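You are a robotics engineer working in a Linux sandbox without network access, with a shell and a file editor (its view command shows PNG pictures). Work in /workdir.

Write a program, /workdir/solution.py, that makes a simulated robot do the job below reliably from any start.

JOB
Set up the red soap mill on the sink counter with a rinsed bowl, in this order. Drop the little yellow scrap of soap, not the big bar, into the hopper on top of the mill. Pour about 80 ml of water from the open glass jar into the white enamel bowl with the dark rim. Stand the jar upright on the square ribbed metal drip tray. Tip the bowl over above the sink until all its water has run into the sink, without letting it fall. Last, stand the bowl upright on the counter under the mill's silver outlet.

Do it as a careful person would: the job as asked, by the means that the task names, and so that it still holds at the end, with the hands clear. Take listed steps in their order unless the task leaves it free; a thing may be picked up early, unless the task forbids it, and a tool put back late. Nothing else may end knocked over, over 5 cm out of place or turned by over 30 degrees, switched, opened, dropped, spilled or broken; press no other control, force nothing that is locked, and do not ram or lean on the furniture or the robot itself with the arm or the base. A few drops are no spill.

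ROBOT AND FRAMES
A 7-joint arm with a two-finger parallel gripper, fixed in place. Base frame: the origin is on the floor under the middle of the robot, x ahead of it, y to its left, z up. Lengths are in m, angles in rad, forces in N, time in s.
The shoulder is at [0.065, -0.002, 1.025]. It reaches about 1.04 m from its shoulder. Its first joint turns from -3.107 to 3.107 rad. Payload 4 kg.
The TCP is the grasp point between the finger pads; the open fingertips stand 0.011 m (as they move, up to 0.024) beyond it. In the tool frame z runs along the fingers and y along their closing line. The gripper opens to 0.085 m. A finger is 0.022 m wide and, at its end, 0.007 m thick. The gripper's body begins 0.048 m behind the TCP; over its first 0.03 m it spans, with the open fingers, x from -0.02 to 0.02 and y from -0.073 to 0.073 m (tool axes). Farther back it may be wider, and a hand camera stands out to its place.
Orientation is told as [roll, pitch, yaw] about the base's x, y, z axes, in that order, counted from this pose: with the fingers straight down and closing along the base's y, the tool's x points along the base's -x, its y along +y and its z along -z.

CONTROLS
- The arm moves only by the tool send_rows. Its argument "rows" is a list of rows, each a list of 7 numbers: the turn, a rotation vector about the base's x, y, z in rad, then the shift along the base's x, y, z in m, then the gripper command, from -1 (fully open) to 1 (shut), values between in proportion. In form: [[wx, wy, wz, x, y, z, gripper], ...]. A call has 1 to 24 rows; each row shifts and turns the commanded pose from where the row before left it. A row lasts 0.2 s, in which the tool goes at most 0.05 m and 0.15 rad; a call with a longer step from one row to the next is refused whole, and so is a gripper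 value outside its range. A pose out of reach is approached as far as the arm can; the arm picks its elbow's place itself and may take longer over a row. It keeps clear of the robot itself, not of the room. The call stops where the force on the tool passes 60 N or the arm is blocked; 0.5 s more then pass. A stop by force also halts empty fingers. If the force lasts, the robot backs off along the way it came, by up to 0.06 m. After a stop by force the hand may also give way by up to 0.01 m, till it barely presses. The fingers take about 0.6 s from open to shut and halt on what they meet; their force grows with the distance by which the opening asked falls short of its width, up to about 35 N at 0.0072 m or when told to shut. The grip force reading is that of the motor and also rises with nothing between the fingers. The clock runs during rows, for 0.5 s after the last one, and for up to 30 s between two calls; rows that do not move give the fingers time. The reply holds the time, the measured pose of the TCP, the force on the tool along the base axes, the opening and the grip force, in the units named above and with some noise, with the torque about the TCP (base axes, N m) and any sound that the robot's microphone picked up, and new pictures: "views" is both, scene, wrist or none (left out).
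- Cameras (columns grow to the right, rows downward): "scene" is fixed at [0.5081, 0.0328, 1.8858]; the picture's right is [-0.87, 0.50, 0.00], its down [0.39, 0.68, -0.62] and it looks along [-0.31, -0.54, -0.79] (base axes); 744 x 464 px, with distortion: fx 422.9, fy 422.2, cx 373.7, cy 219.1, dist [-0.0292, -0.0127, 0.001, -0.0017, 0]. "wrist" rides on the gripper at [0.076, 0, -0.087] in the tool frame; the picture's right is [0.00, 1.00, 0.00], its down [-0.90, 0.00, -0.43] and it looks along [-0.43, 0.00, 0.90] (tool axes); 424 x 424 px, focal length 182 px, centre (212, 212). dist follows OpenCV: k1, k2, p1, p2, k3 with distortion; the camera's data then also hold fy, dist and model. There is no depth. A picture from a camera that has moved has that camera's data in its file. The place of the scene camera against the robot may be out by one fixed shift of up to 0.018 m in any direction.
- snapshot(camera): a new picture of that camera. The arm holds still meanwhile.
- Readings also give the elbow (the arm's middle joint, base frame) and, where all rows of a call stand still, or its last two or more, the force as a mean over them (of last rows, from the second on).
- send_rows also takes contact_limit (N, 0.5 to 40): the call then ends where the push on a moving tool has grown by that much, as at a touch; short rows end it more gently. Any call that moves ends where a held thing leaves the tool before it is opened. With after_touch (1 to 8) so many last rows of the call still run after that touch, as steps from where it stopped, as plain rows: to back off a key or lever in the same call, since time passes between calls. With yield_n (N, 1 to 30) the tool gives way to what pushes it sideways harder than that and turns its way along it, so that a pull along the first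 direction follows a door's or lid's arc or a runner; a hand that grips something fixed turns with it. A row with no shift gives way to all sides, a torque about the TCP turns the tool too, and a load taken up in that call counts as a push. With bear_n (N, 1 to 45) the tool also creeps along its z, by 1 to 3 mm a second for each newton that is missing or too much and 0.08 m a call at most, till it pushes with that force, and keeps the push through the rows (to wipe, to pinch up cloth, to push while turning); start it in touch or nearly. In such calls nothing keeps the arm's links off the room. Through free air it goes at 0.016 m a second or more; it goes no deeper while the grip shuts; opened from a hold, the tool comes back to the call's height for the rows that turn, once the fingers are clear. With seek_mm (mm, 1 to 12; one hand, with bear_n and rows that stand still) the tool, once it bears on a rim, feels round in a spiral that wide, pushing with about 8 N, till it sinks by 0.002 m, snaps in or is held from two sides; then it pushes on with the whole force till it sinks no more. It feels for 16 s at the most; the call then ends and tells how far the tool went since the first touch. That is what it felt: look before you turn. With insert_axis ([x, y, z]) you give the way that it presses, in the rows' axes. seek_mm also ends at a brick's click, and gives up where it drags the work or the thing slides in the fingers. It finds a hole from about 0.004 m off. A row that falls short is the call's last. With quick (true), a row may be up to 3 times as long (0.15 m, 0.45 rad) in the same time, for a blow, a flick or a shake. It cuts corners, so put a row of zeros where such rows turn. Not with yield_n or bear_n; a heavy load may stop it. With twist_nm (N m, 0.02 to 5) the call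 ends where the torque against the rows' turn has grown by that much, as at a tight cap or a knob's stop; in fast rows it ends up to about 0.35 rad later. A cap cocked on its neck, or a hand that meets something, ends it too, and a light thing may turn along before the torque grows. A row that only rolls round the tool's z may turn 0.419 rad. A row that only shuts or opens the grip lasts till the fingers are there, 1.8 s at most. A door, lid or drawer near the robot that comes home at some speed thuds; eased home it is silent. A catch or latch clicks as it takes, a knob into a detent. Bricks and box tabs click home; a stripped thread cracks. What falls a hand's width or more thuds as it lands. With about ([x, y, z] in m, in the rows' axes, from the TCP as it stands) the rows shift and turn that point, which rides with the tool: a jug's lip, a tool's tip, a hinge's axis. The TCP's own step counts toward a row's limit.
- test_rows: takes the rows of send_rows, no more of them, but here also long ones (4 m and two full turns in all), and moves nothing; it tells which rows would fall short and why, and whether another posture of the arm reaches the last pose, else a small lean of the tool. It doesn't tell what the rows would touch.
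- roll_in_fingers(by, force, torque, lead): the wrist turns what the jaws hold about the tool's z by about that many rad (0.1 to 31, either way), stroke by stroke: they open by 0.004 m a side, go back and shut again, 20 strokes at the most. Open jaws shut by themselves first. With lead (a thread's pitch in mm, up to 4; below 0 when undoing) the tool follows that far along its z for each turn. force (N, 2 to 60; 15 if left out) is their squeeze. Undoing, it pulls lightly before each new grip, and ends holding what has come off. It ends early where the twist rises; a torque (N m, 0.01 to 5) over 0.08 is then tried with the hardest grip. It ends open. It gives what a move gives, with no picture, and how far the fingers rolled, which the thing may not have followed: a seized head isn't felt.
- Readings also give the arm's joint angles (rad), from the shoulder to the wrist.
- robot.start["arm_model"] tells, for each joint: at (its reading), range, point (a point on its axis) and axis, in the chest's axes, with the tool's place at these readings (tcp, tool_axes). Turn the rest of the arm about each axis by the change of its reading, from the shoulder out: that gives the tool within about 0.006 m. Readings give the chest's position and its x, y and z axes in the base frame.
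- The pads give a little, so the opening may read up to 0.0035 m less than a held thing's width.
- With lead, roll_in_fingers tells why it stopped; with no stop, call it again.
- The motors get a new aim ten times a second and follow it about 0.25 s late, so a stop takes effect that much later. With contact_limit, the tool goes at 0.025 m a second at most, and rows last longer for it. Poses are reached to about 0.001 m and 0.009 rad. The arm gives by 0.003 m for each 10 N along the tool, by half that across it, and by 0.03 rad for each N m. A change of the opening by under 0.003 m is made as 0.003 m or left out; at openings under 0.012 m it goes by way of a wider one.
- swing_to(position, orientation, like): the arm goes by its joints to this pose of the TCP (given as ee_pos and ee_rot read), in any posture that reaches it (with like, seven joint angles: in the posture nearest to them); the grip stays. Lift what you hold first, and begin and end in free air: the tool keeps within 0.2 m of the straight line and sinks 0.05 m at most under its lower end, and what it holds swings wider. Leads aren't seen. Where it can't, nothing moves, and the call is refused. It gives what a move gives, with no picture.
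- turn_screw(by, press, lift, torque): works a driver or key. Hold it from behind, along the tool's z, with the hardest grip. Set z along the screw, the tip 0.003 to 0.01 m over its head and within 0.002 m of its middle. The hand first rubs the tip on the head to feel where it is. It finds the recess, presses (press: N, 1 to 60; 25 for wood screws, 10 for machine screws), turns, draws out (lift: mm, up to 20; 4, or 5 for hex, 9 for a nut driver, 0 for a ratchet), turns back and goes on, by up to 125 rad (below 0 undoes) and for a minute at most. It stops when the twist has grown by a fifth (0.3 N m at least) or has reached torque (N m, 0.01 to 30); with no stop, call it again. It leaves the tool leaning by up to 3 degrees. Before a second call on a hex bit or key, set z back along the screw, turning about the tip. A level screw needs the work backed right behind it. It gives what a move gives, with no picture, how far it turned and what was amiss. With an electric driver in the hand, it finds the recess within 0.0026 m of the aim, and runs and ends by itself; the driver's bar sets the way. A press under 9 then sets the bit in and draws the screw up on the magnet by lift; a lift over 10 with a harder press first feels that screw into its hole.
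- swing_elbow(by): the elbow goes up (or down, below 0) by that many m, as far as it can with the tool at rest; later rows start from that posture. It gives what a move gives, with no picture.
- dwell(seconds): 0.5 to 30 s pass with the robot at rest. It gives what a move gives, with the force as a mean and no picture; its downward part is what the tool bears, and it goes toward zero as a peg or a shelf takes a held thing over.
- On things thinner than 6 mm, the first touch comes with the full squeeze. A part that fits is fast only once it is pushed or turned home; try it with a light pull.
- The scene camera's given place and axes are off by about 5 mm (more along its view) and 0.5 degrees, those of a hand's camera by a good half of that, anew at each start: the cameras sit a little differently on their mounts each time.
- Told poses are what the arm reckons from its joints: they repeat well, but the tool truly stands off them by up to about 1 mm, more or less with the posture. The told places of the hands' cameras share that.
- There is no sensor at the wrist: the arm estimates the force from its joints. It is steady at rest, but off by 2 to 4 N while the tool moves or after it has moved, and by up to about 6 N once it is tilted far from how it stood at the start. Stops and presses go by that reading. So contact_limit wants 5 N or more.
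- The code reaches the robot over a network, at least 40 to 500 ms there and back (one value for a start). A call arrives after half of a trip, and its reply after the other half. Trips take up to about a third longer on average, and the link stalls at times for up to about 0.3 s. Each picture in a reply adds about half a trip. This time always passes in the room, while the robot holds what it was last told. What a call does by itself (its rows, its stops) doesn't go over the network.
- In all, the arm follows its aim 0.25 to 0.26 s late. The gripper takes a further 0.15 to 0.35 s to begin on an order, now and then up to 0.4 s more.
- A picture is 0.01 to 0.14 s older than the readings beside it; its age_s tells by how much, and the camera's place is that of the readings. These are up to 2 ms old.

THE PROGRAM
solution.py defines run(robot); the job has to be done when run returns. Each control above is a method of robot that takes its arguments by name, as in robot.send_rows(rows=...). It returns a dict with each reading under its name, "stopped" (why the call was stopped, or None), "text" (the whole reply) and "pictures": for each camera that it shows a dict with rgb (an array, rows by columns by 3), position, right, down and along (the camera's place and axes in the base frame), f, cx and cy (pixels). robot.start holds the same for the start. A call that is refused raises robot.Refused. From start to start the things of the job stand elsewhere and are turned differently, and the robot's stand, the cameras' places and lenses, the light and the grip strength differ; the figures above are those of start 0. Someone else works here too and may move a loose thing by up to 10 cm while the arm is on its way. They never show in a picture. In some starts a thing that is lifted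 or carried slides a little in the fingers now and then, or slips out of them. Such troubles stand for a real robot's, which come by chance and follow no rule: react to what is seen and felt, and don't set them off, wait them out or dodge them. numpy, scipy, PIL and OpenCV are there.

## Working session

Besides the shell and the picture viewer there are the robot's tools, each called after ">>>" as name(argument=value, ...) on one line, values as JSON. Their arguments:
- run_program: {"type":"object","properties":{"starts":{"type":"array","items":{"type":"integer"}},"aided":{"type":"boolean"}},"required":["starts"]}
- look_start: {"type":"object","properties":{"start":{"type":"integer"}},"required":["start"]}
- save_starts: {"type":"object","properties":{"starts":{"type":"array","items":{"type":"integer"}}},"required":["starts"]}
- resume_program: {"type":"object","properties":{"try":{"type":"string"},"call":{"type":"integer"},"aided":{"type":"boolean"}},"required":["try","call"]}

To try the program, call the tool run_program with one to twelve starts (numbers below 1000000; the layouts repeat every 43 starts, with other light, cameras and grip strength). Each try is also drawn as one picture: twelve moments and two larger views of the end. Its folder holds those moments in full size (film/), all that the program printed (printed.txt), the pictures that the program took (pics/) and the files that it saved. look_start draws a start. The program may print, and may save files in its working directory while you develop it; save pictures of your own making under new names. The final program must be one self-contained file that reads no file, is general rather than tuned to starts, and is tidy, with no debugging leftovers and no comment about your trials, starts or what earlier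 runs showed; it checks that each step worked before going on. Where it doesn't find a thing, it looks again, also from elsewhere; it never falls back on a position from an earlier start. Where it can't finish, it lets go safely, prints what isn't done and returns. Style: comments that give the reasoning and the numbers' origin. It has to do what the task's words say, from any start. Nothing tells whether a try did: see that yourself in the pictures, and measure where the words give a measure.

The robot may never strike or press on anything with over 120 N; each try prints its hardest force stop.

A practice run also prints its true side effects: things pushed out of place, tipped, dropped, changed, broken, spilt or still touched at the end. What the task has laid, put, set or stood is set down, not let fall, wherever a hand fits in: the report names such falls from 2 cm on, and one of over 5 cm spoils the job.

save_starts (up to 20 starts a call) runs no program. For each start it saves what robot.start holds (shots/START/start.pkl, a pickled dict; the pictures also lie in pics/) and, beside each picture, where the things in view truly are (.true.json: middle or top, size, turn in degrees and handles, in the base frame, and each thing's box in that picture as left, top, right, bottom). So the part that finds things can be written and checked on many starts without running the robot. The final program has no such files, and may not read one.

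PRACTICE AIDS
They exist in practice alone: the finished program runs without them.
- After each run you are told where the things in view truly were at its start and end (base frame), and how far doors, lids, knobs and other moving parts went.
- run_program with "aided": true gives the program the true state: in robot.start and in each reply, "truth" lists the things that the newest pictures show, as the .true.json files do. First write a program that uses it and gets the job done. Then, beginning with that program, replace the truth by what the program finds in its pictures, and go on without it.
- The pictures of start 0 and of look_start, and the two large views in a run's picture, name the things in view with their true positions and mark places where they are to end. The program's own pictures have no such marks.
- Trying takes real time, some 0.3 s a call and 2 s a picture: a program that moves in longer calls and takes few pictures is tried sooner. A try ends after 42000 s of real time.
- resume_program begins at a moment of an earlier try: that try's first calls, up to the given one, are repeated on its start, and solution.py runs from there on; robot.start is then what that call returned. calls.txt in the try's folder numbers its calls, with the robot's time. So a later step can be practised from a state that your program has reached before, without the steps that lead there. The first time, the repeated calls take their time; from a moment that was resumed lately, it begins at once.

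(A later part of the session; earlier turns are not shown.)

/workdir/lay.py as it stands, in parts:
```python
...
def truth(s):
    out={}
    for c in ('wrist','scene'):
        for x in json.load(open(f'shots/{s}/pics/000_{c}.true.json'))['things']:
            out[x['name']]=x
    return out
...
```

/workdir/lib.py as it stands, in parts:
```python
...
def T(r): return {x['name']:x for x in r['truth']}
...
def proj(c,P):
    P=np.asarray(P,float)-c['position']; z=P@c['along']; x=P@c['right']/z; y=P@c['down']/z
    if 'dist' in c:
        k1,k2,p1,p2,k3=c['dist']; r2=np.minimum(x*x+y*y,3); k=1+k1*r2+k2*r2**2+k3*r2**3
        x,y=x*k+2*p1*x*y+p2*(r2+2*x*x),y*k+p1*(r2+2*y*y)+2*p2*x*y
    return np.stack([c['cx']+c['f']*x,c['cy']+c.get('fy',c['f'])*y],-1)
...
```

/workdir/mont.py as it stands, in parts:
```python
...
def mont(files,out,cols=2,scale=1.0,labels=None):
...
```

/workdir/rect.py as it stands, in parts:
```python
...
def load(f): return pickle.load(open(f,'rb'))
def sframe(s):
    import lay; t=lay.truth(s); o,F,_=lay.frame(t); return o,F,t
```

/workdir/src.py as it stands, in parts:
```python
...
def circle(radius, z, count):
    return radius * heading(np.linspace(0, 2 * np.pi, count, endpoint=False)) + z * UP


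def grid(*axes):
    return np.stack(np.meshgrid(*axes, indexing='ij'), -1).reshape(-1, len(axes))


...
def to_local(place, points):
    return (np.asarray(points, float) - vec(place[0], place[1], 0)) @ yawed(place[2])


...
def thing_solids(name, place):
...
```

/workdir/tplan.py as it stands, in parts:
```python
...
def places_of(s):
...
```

View /workdir/start0/pics/000_scene.png

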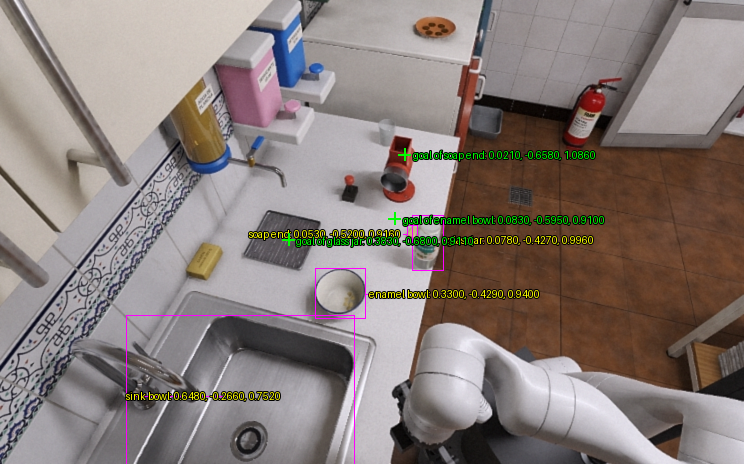

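```bash
cd /workdir && cat lib.py lay.py rect.py mont.py fing2.py cal.py calib.py; ls runs runs/007_start1 | head -80
```

```text
"""Development helpers (not part of the final program)."""
import numpy as np, pickle, json, cv2
from scipy.spatial.transform import Rotation as Rot
R0=np.diag([-1.,1,-1])
def Rof(r): return Rot.from_euler('xyz',r['ee_rot']).as_matrix()@R0
def eul(R): return Rot.from_matrix(R@R0.T).as_euler('xyz').tolist()
def rv(v): return Rot.from_rotvec(v).as_matrix()
def unit(v): v=np.asarray(v,float); return v/np.linalg.norm(v)
def toolR(az,pitch,roll=0):
    """z points along azimuth az, pitch below the horizon; camera (x) up/outward"""
    z=np.array([np.cos(az)*np.cos(pitch),np.sin(az)*np.cos(pitch),-np.sin(pitch)])
    x=np.array([np.cos(az)*np.sin(pitch),np.sin(az)*np.sin(pitch),np.cos(pitch)])
    return np.array([x,np.cross(z,x),z]).T@rv([0,0,roll])
CAMP=np.array([0.0763,0,-0.0868]); CAMT=np.arcsin(0.4304)
def look(cam,target,roll=0,az=None):
    d=unit(np.array(target)-cam)
    if az is None: az=np.arctan2(d[1],d[0])
    pitch=np.arctan2(-d[2],d[0]*np.cos(az)+d[1]*np.sin(az))
    R=toolR(az,pitch-CAMT)
    R=rv(d*roll)@R
    return np.array(cam)-R@CAMP,R
class Arm:
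    def __init__(s,start):
        m=start['arm_model']; s.at=np.array(m['at']); s.lo,s.hi=np.array(m['range']).T
        s.ax=np.array([unit(a) for a in m['axis']]); s.pt=np.array(m['point'])+start['chest position']
        s.tcp=np.array(m['tcp'])+start['chest position']; s.R=np.array(m['tool_axes']).T
        s.R=Rot.from_matrix(s.R).as_matrix()
    def fk(s,q):
        R=np.eye(3);t=np.zeros(3);P=[];A=[]
        for i in range(7):
            P.append(R@s.pt[i]+t);A.append(R@s.ax[i])
            Ri=cv2.Rodrigues(s.ax[i]*(q[i]-s.at[i]))[0]
            t=t+R@(s.pt[i]-Ri@s.pt[i]);R=R@Ri
        return R@s.tcp+t,R@s.R,np.array(P),np.array(A)
    def ik(s,p,R,q,n=60,lim=True):
        q=np.array(q,float)
        for k in range(n):
            pp,RR,P,A=s.fk(q)
            e=np.r_[p-pp,cv2.Rodrigues(R@RR.T)[0].ravel()]
            if np.abs(e).max()<1e-4: return q
            J=np.vstack([np.cross(A,pp-P).T,A.T])
            dq=J.T@np.linalg.solve(J@J.T+1e-4*np.eye(6),e)
            q+=dq*min(1,0.3/np.abs(dq).max())
            if lim: q=np.clip(q,s.lo+0.02,s.hi-0.02)
        return None
def T(r): return {x['name']:x for x in r['truth']}
def frame(t):
    h=t['soap mill hopper']; a=np.radians(h['yaw'])
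    o=np.array(h['top'],float); o[2]=0
    return o,rv([0,0,a]),a
class Bot:
    def __init__(s,robot):
        s.robot=robot; s.r=robot.start; s.arm=Arm(robot.start); s.g=-1; s.log=[]
        s.p=np.array(s.r['ee_pos']); s.R=Rof(s.r); s.n=0
    def took(s,r):
        s.r=r; s.q=np.array(r['joint angles']); return r
    def sync(s): s.p=np.array(s.r['ee_pos']); s.R=Rof(s.r)
    def move(s,p=None,R=None,g=None,v=0.04,w=0.12,**kw):
        p=s.p if p is None else np.array(p,float); R=s.R if R is None else R
        if g is not None: s.g=g
        dp=p-s.p; dw=Rot.from_matrix(R@s.R.T).as_rotvec()
        n=max(1,int(np.ceil(max(np.linalg.norm(dp)/v,np.linalg.norm(dw)/w))))
        row=list(dw/n)+list(dp/n)+[s.g]
        while n>0:
            q0=s.r['joint angles']
            r=s.took(s.robot.send_rows(rows=[row]*min(n,24),**kw)); 
            s.log.append((q0,row,min(n,24),r['joint angles'])); n-=24
            if r['stopped']: print('stopped',r['stopped']); s.sync(); return r
        s.p,s.R=p,R
        e=np.linalg.norm(p-r['ee_pos']); a=Rot.from_matrix(R@Rof(r).T).magnitude()
        if e>0.004 or a>0.02: print('short',e,a,r['joint angles']); s.sync()
        return r
    def swing(s,p,R,like=None):
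        kw={} if like is None else dict(like=list(map(float,like)))
        r=s.took(s.robot.swing_to(position=list(map(float,p)),orientation=eul(R),**kw)); s.sync(); return r
    def snap(s,name,cam='wrist'):
        r=s.robot.snapshot(camera=cam); d=dict(r['pictures'][cam]); d['truth']=r.get('truth'); d['ee_pos']=s.r['ee_pos']; d['ee_rot']=s.r['ee_rot'];d['width']=s.r['width']
        pickle.dump(d,open(name+'.pkl','wb')); cv2.imwrite(name+'.png',d['rgb'][...,::-1]); return d
def proj(c,P):
    P=np.asarray(P,float)-c['position']; z=P@c['along']; x=P@c['right']/z; y=P@c['down']/z
    if 'dist' in c:
        k1,k2,p1,p2,k3=c['dist']; r2=np.minimum(x*x+y*y,3); k=1+k1*r2+k2*r2**2+k3*r2**3
        x,y=x*k+2*p1*x*y+p2*(r2+2*x*x),y*k+p1*(r2+2*y*y)+2*p2*x*y
    return np.stack([c['cx']+c['f']*x,c['cy']+c.get('fy',c['f'])*y],-1)
def ray(c,uv):
    uv=np.asarray(uv,float); K=np.array([[c['f'],0,c['cx']],[0,c.get('fy',c['f']),c['cy']],[0,0,1]])
    xy=cv2.undistortPoints(uv.reshape(-1,1,2),K,np.array(c.get('dist',np.zeros(5)),float)).reshape(uv.shape)
    return xy[...,:1]*c['right']+xy[...,1:]*c['down']+c['along']
def onz(c,uv,z):
    d=ray(c,uv); return c['position']+d*((z-c['position'][2])/d[...,2:])
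import json,pickle,glob,numpy as np
def truth(s):
    out={}
    for c in ('wrist','scene'):
        for x in json.load(open(f'shots/{s}/pics/000_{c}.true.json'))['things']:
            out[x['name']]=x
    return out
def P(x): return np.array(x.get('centre',x.get('top')))
def frame(t):
    if 'soap mill hopper' not in t:
        k=t['sink bowl']; a=np.radians(k['yaw'])
        X=np.array([np.cos(a),np.sin(a),0]); Y=np.array([-np.sin(a),np.cos(a),0])
        t['soap mill hopper']=dict(top=list(P(k)*[1,1,0]+0.72*X-0.166*Y+[0,0,1.086]),yaw=k['yaw'])
    h=t['soap mill hopper']; a=np.radians(h['yaw'])
    # X: away from the outlet (to the right when facing the wall); Y: to the wall
    X=np.array([np.cos(a),np.sin(a),0]); Y=np.array([-np.sin(a),np.cos(a),0])
    o=P(h).copy(); o[2]=0
    return o,np.array([X,Y,[0,0,1]]).T,h['yaw']
if __name__=='__main__':
    oth={}
    for s in range(28,60):
        t=truth(s); o,R,yaw=frame(t); d=pickle.load(open(f'shots/{s}/start.pkl','rb'))
        L=lambda p:np.round(R.T@(np.array(p)-o),3)
        f=lambda n:'%6.3f %6.3f'%tuple(L(P(t[n]))[:2]) if n in t else '   ---   ---'
        print('%2d yaw %4d rob %6.3f %6.3f'%(s,yaw,*L([0,0,0])[:2]),'| soap',f('soap end'),'%4d'%((t.get('soap end',{'yaw':0})['yaw']-yaw)%180),'| jar',f('glass jar'),'| bowl',f('enamel bowl'),'| tray',f('drip tray'),int((t['drip tray']['yaw']-yaw)%360),'| ee',L(d['ee_pos']),'q',np.round(d['joint angles'],1).tolist())
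        for n,x in t.items():
            if n not in('soap end','glass jar','enamel bowl','drip tray'):
                oth.setdefault(n,[]).append((L(P(x)),x.get('size'),[L(h).tolist() for h in x.get('handles',[])], L(x['pivot']).tolist() if 'pivot' in x else None))
    for n,v in oth.items():
        a=np.array([x[0] for x in v]); print(n,len(v),a.min(0),a.max(0),v[0][1:])
from lib import *
def rect(c,o,F,axis,val,ra,rb,res=0.001,step=0.05):
    """picture projected on the plane axis=val of frame (o,F); ra: range of the horizontal coordinate, rb: of the vertical"""
    a=np.arange(ra[0],ra[1],res); b=np.arange(rb[1],rb[0],-res); A,B=np.meshgrid(a,b); V=np.full_like(A,val)
    P={'z':(A,B,V),'y':(A,V,B),'x':(V,A,B)}[axis]; P=np.stack(P,-1)@F.T+o
    uv=(proj(c,P)-0.5).astype(np.float32)
    im=cv2.remap(c['rgb'][...,::-1],uv[...,0],uv[...,1],cv2.INTER_CUBIC); im[(P-c['position'])@c['along']<0]=0
    im=np.ascontiguousarray(im)
    if step:
        g=im.copy()
        for x in np.arange(np.ceil(ra[0]/step-1e-6),ra[1]/step)*step:
            i=int(round((x-ra[0])/res)); cv2.line(g,(i,0),(i,im.shape[0]),(0,255,0),1)
        for y in np.arange(np.ceil(rb[0]/step-1e-6),rb[1]/step)*step:
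            i=int(round((rb[1]-y)/res)); cv2.line(g,(0,i),(im.shape[1],i),(0,255,0),1)
        im=cv2.addWeighted(im,0.75,g,0.25,0)
        for x in np.arange(np.ceil(ra[0]/step-1e-6),ra[1]/step)*step:
            i=int(round((x-ra[0])/res)); cv2.putText(im,'%d'%round(x*100),(i+1,im.shape[0]-3),0,0.36,(255,0,255),1)
        for y in np.arange(np.ceil(rb[0]/step-1e-6),rb[1]/step)*step:
            i=int(round((rb[1]-y)/res)); cv2.putText(im,'%d'%round(y*100),(0,i-1),0,0.36,(255,0,255),1)
    return im
def load(f): return pickle.load(open(f,'rb'))
def sframe(s):
    import lay; t=lay.truth(s); o,F,_=lay.frame(t); return o,F,t
import sys,cv2,numpy as np
def mont(files,out,cols=2,scale=1.0,labels=None):
    ims=[]
    for i,f in enumerate(files):
        im=cv2.imread(f) if isinstance(f,str) else f.copy()
        if scale!=1: im=cv2.resize(im,None,fx=scale,fy=scale,interpolation=cv2.INTER_AREA if scale<1 else cv2.INTER_CUBIC)
        l=labels[i] if labels else (f if isinstance(f,str) else '')
        cv2.putText(im,str(l)[-40:],(3,14),cv2.FONT_HERSHEY_SIMPLEX,0.45,(0,255,255),1)
        ims.append(im)
    h=max(i.shape[0] for i in ims); w=max(i.shape[1] for i in ims)
    rows=(len(ims)+cols-1)//cols
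    M=np.zeros((rows*h,cols*w,3),np.uint8)
    for k,im in enumerate(ims):
        M[k//cols*h:k//cols*h+im.shape[0],k%cols*w:k%cols*w+im.shape[1]]=im
    cv2.imwrite(out,M)
if __name__=='__main__':
    mont(sys.argv[4:],sys.argv[1],int(sys.argv[2]),float(sys.argv[3]))
from fing import *
SEG=np.array([[[0.006,0.0426,0.0108],[-0.006,0.0426,0.0108]],
 [[-0.011,0.0426,0.005],[-0.011,0.0426,-0.023]],
 [[0.0175,0.0315,-0.045],[0.0175,0.022,-0.056]],
 [[0.0139,0.0143,-0.048],[0.0139,0.009,-0.048]],
 [[0.011,0.048,0.0095],[0.011,0.0445,0.0095]]])
NS=[8,12,12,8,4]
def pts(SEG):
    P=[];Dd=[];I=[]
    for k,(s,n) in enumerate(zip(SEG,NS)):
        t=np.linspace(0,1,n)[:,None]
        for m in (1,-1):
            M=np.array([1,m,1]); P.append((s[0]*(1-t)+s[1]*t)*M); Dd.append(np.tile(m*unit(s[1]-s[0])*M,(n,1))); I+= [k]*n
    return np.vstack(P),np.vstack(Dd),np.array(I)
def normals(c,P,Dd):
    uv=proj(c,P); d=proj(c,P+1e-4*Dd)-uv; d/=np.linalg.norm(d,axis=1)[:,None]
    return uv,np.stack([-d[:,1],d[:,0]],1)
def fit(g,SEG,verbose=False):
    P,Dd,I=pts(SEG); g=cv2.GaussianBlur(g.astype(np.float32),(0,0),0.8)
    best=None; G=np.arange(-0.009,0.0091,0.001)
    sh=np.stack(np.meshgrid(G,G,G),-1).reshape(-1,3); A=np.array([NOM['right'],NOM['down'],NOM['along']])
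    uv0,n=normals(NOM,P,Dd); uv=proj(NOM,P[None]-(sh@A)[:,None])
    sc=np.clip(np.log(samp(g,uv+2*n)+15)-np.log(samp(g,uv-2*n)+15),-0.3,0.7).mean(1)
    x=np.r_[sh[sc.argmax()],0,0,0]
    for w in (4,2.5,2):
        uv,n=normals(adj(NOM,x),P,Dd); t=np.arange(-w,w+.01,0.25)
        v=samp(g,uv[:,None]+n[:,None]*(t+0.5)[None,:,None])-samp(g,uv[:,None]+n[:,None]*(t-0.5)[None,:,None])
        ok=v.max(1)>6; wt=np.clip(v-0.6*v.max(1)[:,None],0,None)+1e-9; e=uv+n*((wt*t).sum(1)/wt.sum(1))[:,None]
        r=least_squares(lambda x:np.r_[((proj(adj(NOM,x),P)-e)*n).sum(1)[ok]/0.7,x[:3]/0.003,x[3:]/0.004],x,loss='soft_l1',x_scale=0.001); x=r.x
    return x,e,n,ok,sc.max()
if __name__=='__main__':
    gs=[pickle.load(open(f'shots/{s}/start.pkl','rb'))['pictures']['wrist']['rgb'].mean(2) for s in range(60)]
    X=pickle.load(open('ringcal.pkl','rb'))
    Ms={s:np.percentile([load(f)['rgb'].mean(2) for f in sorted(glob.glob(f'runs/007_start{s}/[cjh]?.pkl'))],75,axis=0) for s in X}
    for it in range(5):
        R=[fit(g,SEG) for g in gs]; xs=np.array([r[0] for r in R]); print(it,'mean',xs.mean(0)*1000,'sd',xs.std(0)*1000,np.min([r[4] for r in R]))
        P,Dd,I=pts(SEG)
        rs=np.array([((proj(adj(NOM,r[0]),P)-r[1])*r[2]).sum(1) for r in R]); ok=np.array([r[3] for r in R])
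        print('  res',[(round(np.median(rs[:,I==k][ok[:,I==k]]),2),round(1.48*np.median(np.abs(rs[:,I==k][ok[:,I==k]])),2)) for k in range(5)])
        xm=xs.mean(0)*[0,0,0,1,1,1]
        for k in (2,3,4):
            def f(v):
                S=SEG.copy(); S[k]=S[k]+v.reshape(2,3)*1e-3; P,_,_=pts(S); m=I==k
                return np.concatenate([((proj(adj(NOM,r[0]-xm),P[m])-r[1][m])*r[2][m]).sum(1)[r[3][m]] for r in R]+[v/(1 if k<4 else 0.3)])
            v=least_squares(f,np.zeros(6),loss='soft_l1',f_scale=0.3).x; SEG[k]+=v.reshape(2,3)*1e-3
    print(SEG.round(4).tolist())
    for s in X:
        x=fit(Ms[s],SEG)[0]; x1=fit(gs[s],SEG)[0]
        Q=np.array([[0,0,0.],[0,0,0.1],[0.05,0,0.3]])
        def err(x):
            c=adj(NOM,X[s]); uv=proj(c,Q); d=(Q-c['position'])@c['along']; c2=adj(NOM,x); return ((c2['position']+ray(c2,uv)*d[:,None]-Q)*1000).round(1).tolist()
        print(s,X[s]*1000,'\n ',x*1000,'\n ',x1*1000,'\n  ',err(x),err(np.zeros(6)))
import fing2
from fing2 import *
fing2.NS=[8,12]
def camcal(s):
    g=pickle.load(open(f'shots/{s}/start.pkl','rb'))['pictures']['wrist']['rgb'].mean(2)
    return fit(g,SEG[[0,1]])[0]
from rect import *
import glob
from scipy.optimize import least_squares
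from scipy.ndimage import map_coordinates as mc
np.set_printoptions(precision=4,suppress=True,linewidth=160)
def adj(c,x):
    """x: shift and rotation in camera axes"""
    A=np.array([c['right'],c['down'],c['along']]).T; B=A@rv(x[3:6]); d=dict(c)
    d['position']=c['position']+A@x[:3]; d['right'],d['down'],d['along']=B.T; return d
def samp(im,uv): return mc(im,[uv[...,1]-0.5,uv[...,0]-0.5],order=1,mode='nearest')
def ringpts(c,cen,r):
    a=np.linspace(0,2*np.pi,120,endpoint=False); u=np.stack([np.cos(a),np.sin(a),0*a],1)
    im=c['rgb'].astype(float); bl=cv2.GaussianBlur(im[...,2]-im[...,0],(0,0),0.7); g=im.mean(2)
    t=np.linspace(-0.01,0.01,81); P=cen+u[:,None]*(r+t)[None,:,None]; uv=proj(c,P); B=samp(bl,uv); G=samp(g,uv)
    out=[]
    for i in range(120):
        k=B[i].argmax()
        if B[i,k]-np.median(B[i])<12 or k<16 or k>64 or min(G[i,k-16],G[i,k+16])<100: continue
        w=np.clip(min(G[i,k-14],G[i,k+14])*0.85-G[i,k-14:k+15],0,None)
        if w.sum()>0: out.append((w[:,None]*uv[i,k-14:k+15]).sum(0)/w.sum())
    return np.array(out).reshape(-1,2)
def ringcal(s):
    o,F,t=sframe(s); cen=np.array(t['enamel bowl']['centre'])*[1,1,0]+[0,0,0.9695]
    cs=[load(f) for f in sorted(glob.glob(f'runs/007_start{s}/[cjh]?.pkl'))]
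    cs=[c for c in cs if (cen-c['position'])@c['along']>0.1]; pts=[ringpts(c,cen,0.0585) for c in cs]
    def res(x):
        return np.concatenate([(np.linalg.norm(onz(adj(c,x),p,x[8])[:,:2]-x[6:8],axis=1)-x[9])/0.0005 for c,p in zip(cs,pts) if len(p)>25]+[x[:3]/0.003,x[3:6]/0.005,(x[6:8]-cen[:2])/0.0002])
    r=least_squares(res,np.r_[np.zeros(6),cen,0.0585],loss='soft_l1',x_scale=0.001)
    print(s,[len(p) for p in pts],r.x[:6]*1000,(r.x[6:8]-cen[:2])*1000,r.x[8:],np.std(r.fun))
    return r.x[:6]
if __name__=='__main__':
    X={s:ringcal(s) for s in (1,5,16,29)}; pickle.dump(X,open('ringcal.pkl','wb'))
    from mont import mont
    ims=[]
    for s in X:
        cs=[load(f) for f in sorted(glob.glob(f'runs/007_start{s}/[cjh]?.pkl'))]
        M=np.percentile([c['rgb'].mean(2) for c in cs],75,axis=0)
        # back-project chosen silhouette rows
        ims.append(cv2.resize(np.dstack([M]*3)[220:370,212:424].astype(np.uint8),None,fx=4,fy=4,interpolation=cv2.INTER_CUBIC))
    mont(ims,'v/a.png',2)
runs:
004_start0
005_start9
006_start15
007_start1
007_start16
007_start29
007_start5

runs/007_start1:
c0.pkl
c0.png
c1.pkl
c1.png
c2.pkl
c2.png
c3.pkl
c3.png
c6.pkl
c6.png
calls.txt
film
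film.png
h0.pkl
h0.png
h1.pkl
h1.png
h2.pkl
h2.png
j0.pkl
j0.png
j1.pkl
j1.png
j2.pkl
j2.png
j3.pkl
j3.png
pics
printed.txt
solution.py
```

```bash
cd /workdir && export OMP_NUM_THREADS=1 OPENBLAS_NUM_THREADS=1 && cat > plot_lay.py <<'EOF'
import sys,cv2,numpy as np, src as S
from tplan import places_of
from mont import mont
def draw(P,extra=None):
    im=np.full((360,480,3),255,np.uint8); mill=P['mill']; k=600
    px=lambda p:np.int32(np.round(np.c_[(S.to_local(mill,p)[...,0].ravel()+0.55)*k,(0.4-S.to_local(mill,p)[...,1].ravel())*k]))
    cv2.line(im,(0,330),(480,330),(0,0,0))
    for n,pl in P.items():
        if n=='room': continue
        for s in S.thing_solids(n,pl):
            if len(s.half)==3: pts=s.centre+S.grid((-1,1),(-1,1),(-1,1))*s.half@s.axes.T
            else: pts=s.centre+np.r_[S.circle(s.half[0],s.half[1],24),S.circle(s.half[0],-s.half[1],24)]@s.axes.T
            cv2.polylines(im,[cv2.convexHull(px(pts))],True,dict(mill=(0,0,220),soap=(0,180,220),jar=(200,160,0),bowl=(160,0,0)).get(n,(90,90,90)))
    b=px(np.array([[0,0,0.],[0.3,0,0]])); cv2.arrowedLine(im,tuple(map(int,b[0])),tuple(map(int,b[1])),(0,160,0))
    return im
if __name__=='__main__':
    ss=eval(sys.argv[1]); ims=[];L=[]
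    for s in ss:
        P=places_of(s); ims.append(draw(P)); L.append('%d rob %.2f %.2f'%(s,*S.to_local(P['mill'],[0,0,0])[:2]))
        cv2.putText(ims[-1],L[-1],(3,34),0,0.5,(0,0,0))
    mont(ims,'v/a.png',3,1.0,['']*len(ims))
EOF
python3 plot_lay.py "[3,4,5,6,17,23,37,38,41]"
```

```text
(no output)
```

View /workdir/v/a.png

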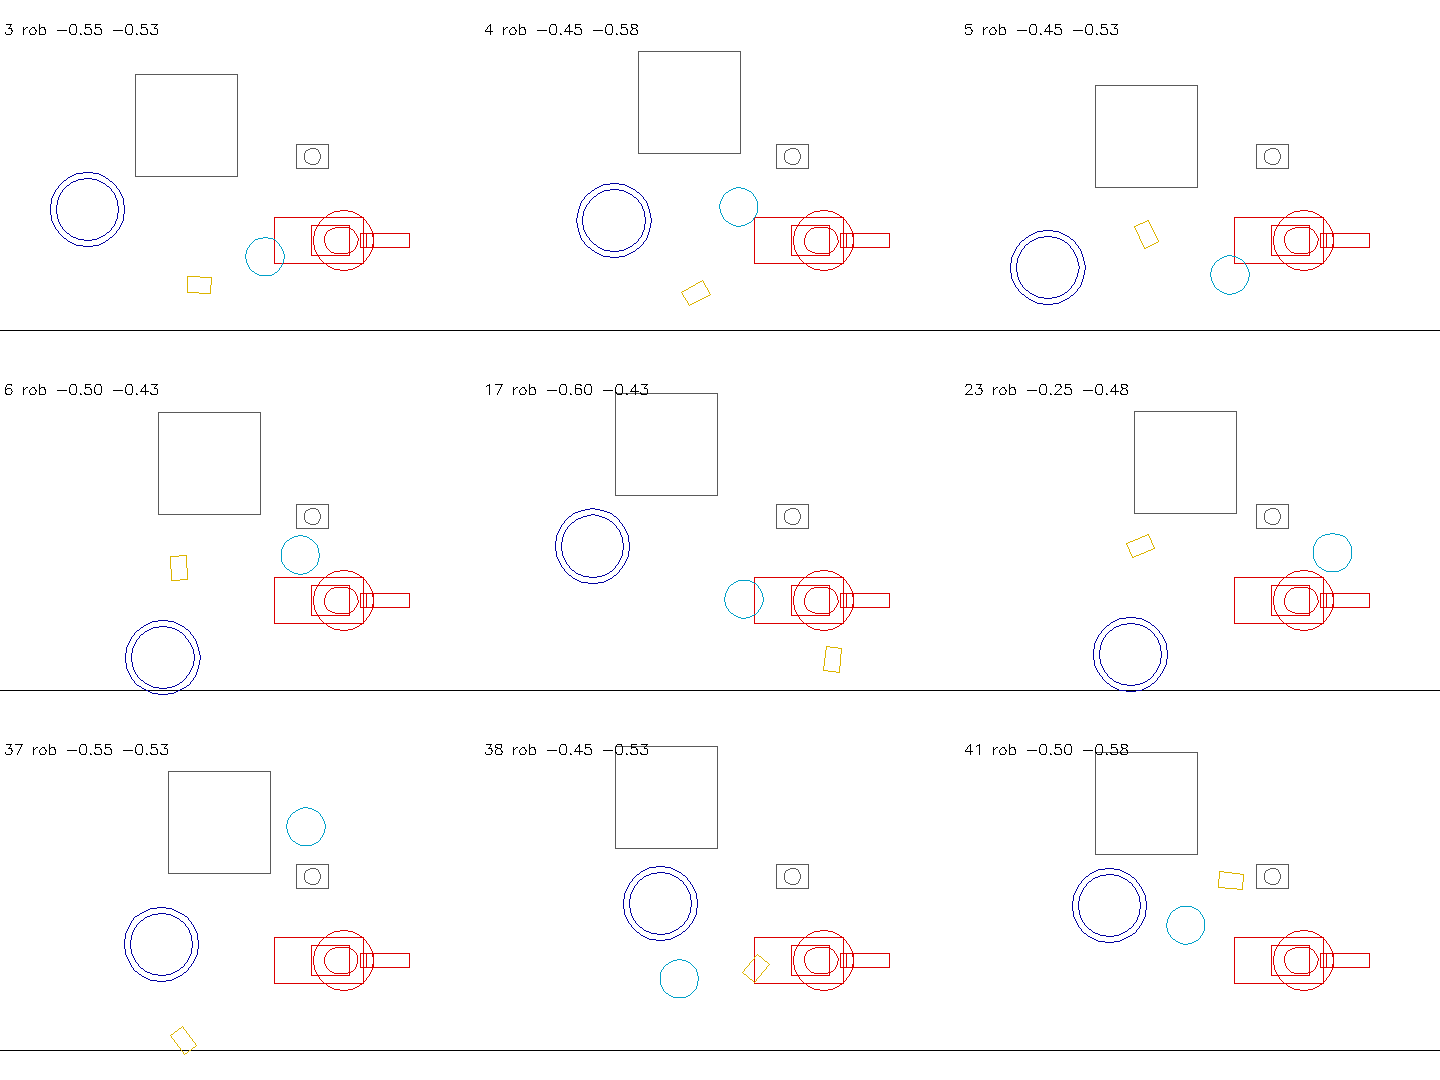

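```bash
cd /workdir && cat > tmp.py <<'EOF'
from rect import *
from mont import mont
import lay
ims=[];L=[]
for s in (3,4,5,17,46,47):
    o,F,t=sframe(s); st=load(f'shots/{s}/start.pkl')
    print(s,(F.T@(np.array(t['glass jar']['centre'])-o)).round(3),t['glass jar'])
    for cam in ('scene',):
        c=st['pictures'][cam]; uv=proj(c,o+F@[-0.08,0,1.0]); u,v=np.int32(uv)
        im=cv2.copyMakeBorder(c['rgb'][...,::-1],100,100,100,100,0)[v+100-60:v+100+60,u+100-60:u+100+60]
        ims.append(cv2.resize(im,None,fx=4,fy=4,interpolation=cv2.INTER_CUBIC)); L.append(s)
mont(ims,'v/a.png',3,1,L)
EOF
python3 tmp.py; python3 -c "
import lay,json
t=lay.truth(3)
for k,v in t.items(): print(k,v)"
```

```text
3 [-0.109 -0.027  0.996] {'name': 'glass jar', 'centre': [0.044, -0.668, 0.996], 'size': [0.064, 0.064, 0.173], 'yaw': 40.0, 'tilt': 0, 'foot_top_z': [0.91, 1.083], 'box': [382, 295, 424, 357]}
4 [-0.12   0.056  0.996] {'name': 'glass jar', 'centre': [0.683, 0.216, 0.996], 'size': [0.064, 0.064, 0.173], 'yaw': -124.0, 'tilt': 0, 'foot_top_z': [0.91, 1.083], 'box': [348, 203, 375, 276]}
5 [-0.101 -0.057  0.996] {'name': 'glass jar', 'centre': [0.088, -0.581, 0.996], 'size': [0.064, 0.064, 0.173], 'yaw': -71.0, 'tilt': 0, 'foot_top_z': [0.91, 1.083], 'box': [397, 292, 447, 394]}
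17 [-0.111  0.002  0.996] {'name': 'glass jar', 'centre': [0.651, -0.04, 0.996], 'size': [0.064, 0.064, 0.173], 'yaw': -22.0, 'tilt': 0, 'foot_top_z': [0.91, 1.083], 'box': [377, 259, 418, 321]}
46 [-0.109 -0.027  0.996] {'name': 'glass jar', 'centre': [0.044, -0.668, 0.996], 'size': [0.064, 0.064, 0.173], 'yaw': 40.0, 'tilt': 0, 'foot_top_z': [0.91, 1.083], 'box': [432, 256, 470, 338]}
47 [-0.12   0.056  0.996] {'name': 'glass jar', 'centre': [0.683, 0.216, 0.996], 'size': [0.064, 0.064, 0.173], 'yaw': -124.0, 'tilt': 0, 'foot_top_z': [0.91, 1.083], 'box': [335, 190, 362, 257]}
soap end {'name': 'soap end', 'centre': [0.088, -0.557, 0.916], 'size': [0.04, 0.026, 0.012], 'yaw': 42.0, 'tilt': 0, 'foot_top_z': [0.91, 0.922], 'box': [358, 278, 373, 299]}
soap mill hopper {'name': 'soap mill hopper', 'top': [-0.014, -0.764, 1.086], 'size': [0.058, 0.044], 'yaw': -135.0}
glass jar {'name': 'glass jar', 'centre': [0.044, -0.668, 0.996], 'size': [0.064, 0.064, 0.173], 'yaw': 40.0, 'tilt': 0, 'foot_top_z': [0.91, 1.083], 'box': [382, 295, 424, 357]}
enamel bowl {'name': 'enamel bowl', 'centre': [0.309, -0.514, 0.94], 'size': [0.12, 0.12, 0.061], 'yaw': 134.0, 'tilt': 0, 'foot_top_z': [0.91, 0.971], 'box': [381, 156, 442, 215]}
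drip tray {'name': 'drip tray', 'top': [0.291, -0.73, 0.911], 'size': [0.15, 0.15], 'yaw': 135.0}
sink bowl {'name': 'sink bowl', 'centre': [0.613, -0.372, 0.752], 'size': [0.468, 0.381, 0.316], 'yaw': -135.0, 'tilt': 0, 'foot_top_z': [0.594, 0.91], 'box': [341, 5, 528, 166]}
sponge {'name': 'sponge', 'centre': [0.8, 0.121, 0.926], 'corners': [[0.749, 0.102, 0.939], [0.798, 0.067, 0.913], [0.851, 0.14, 0.913], [0.802, 0.175, 0.913]], 'top_z': 0.942}
```

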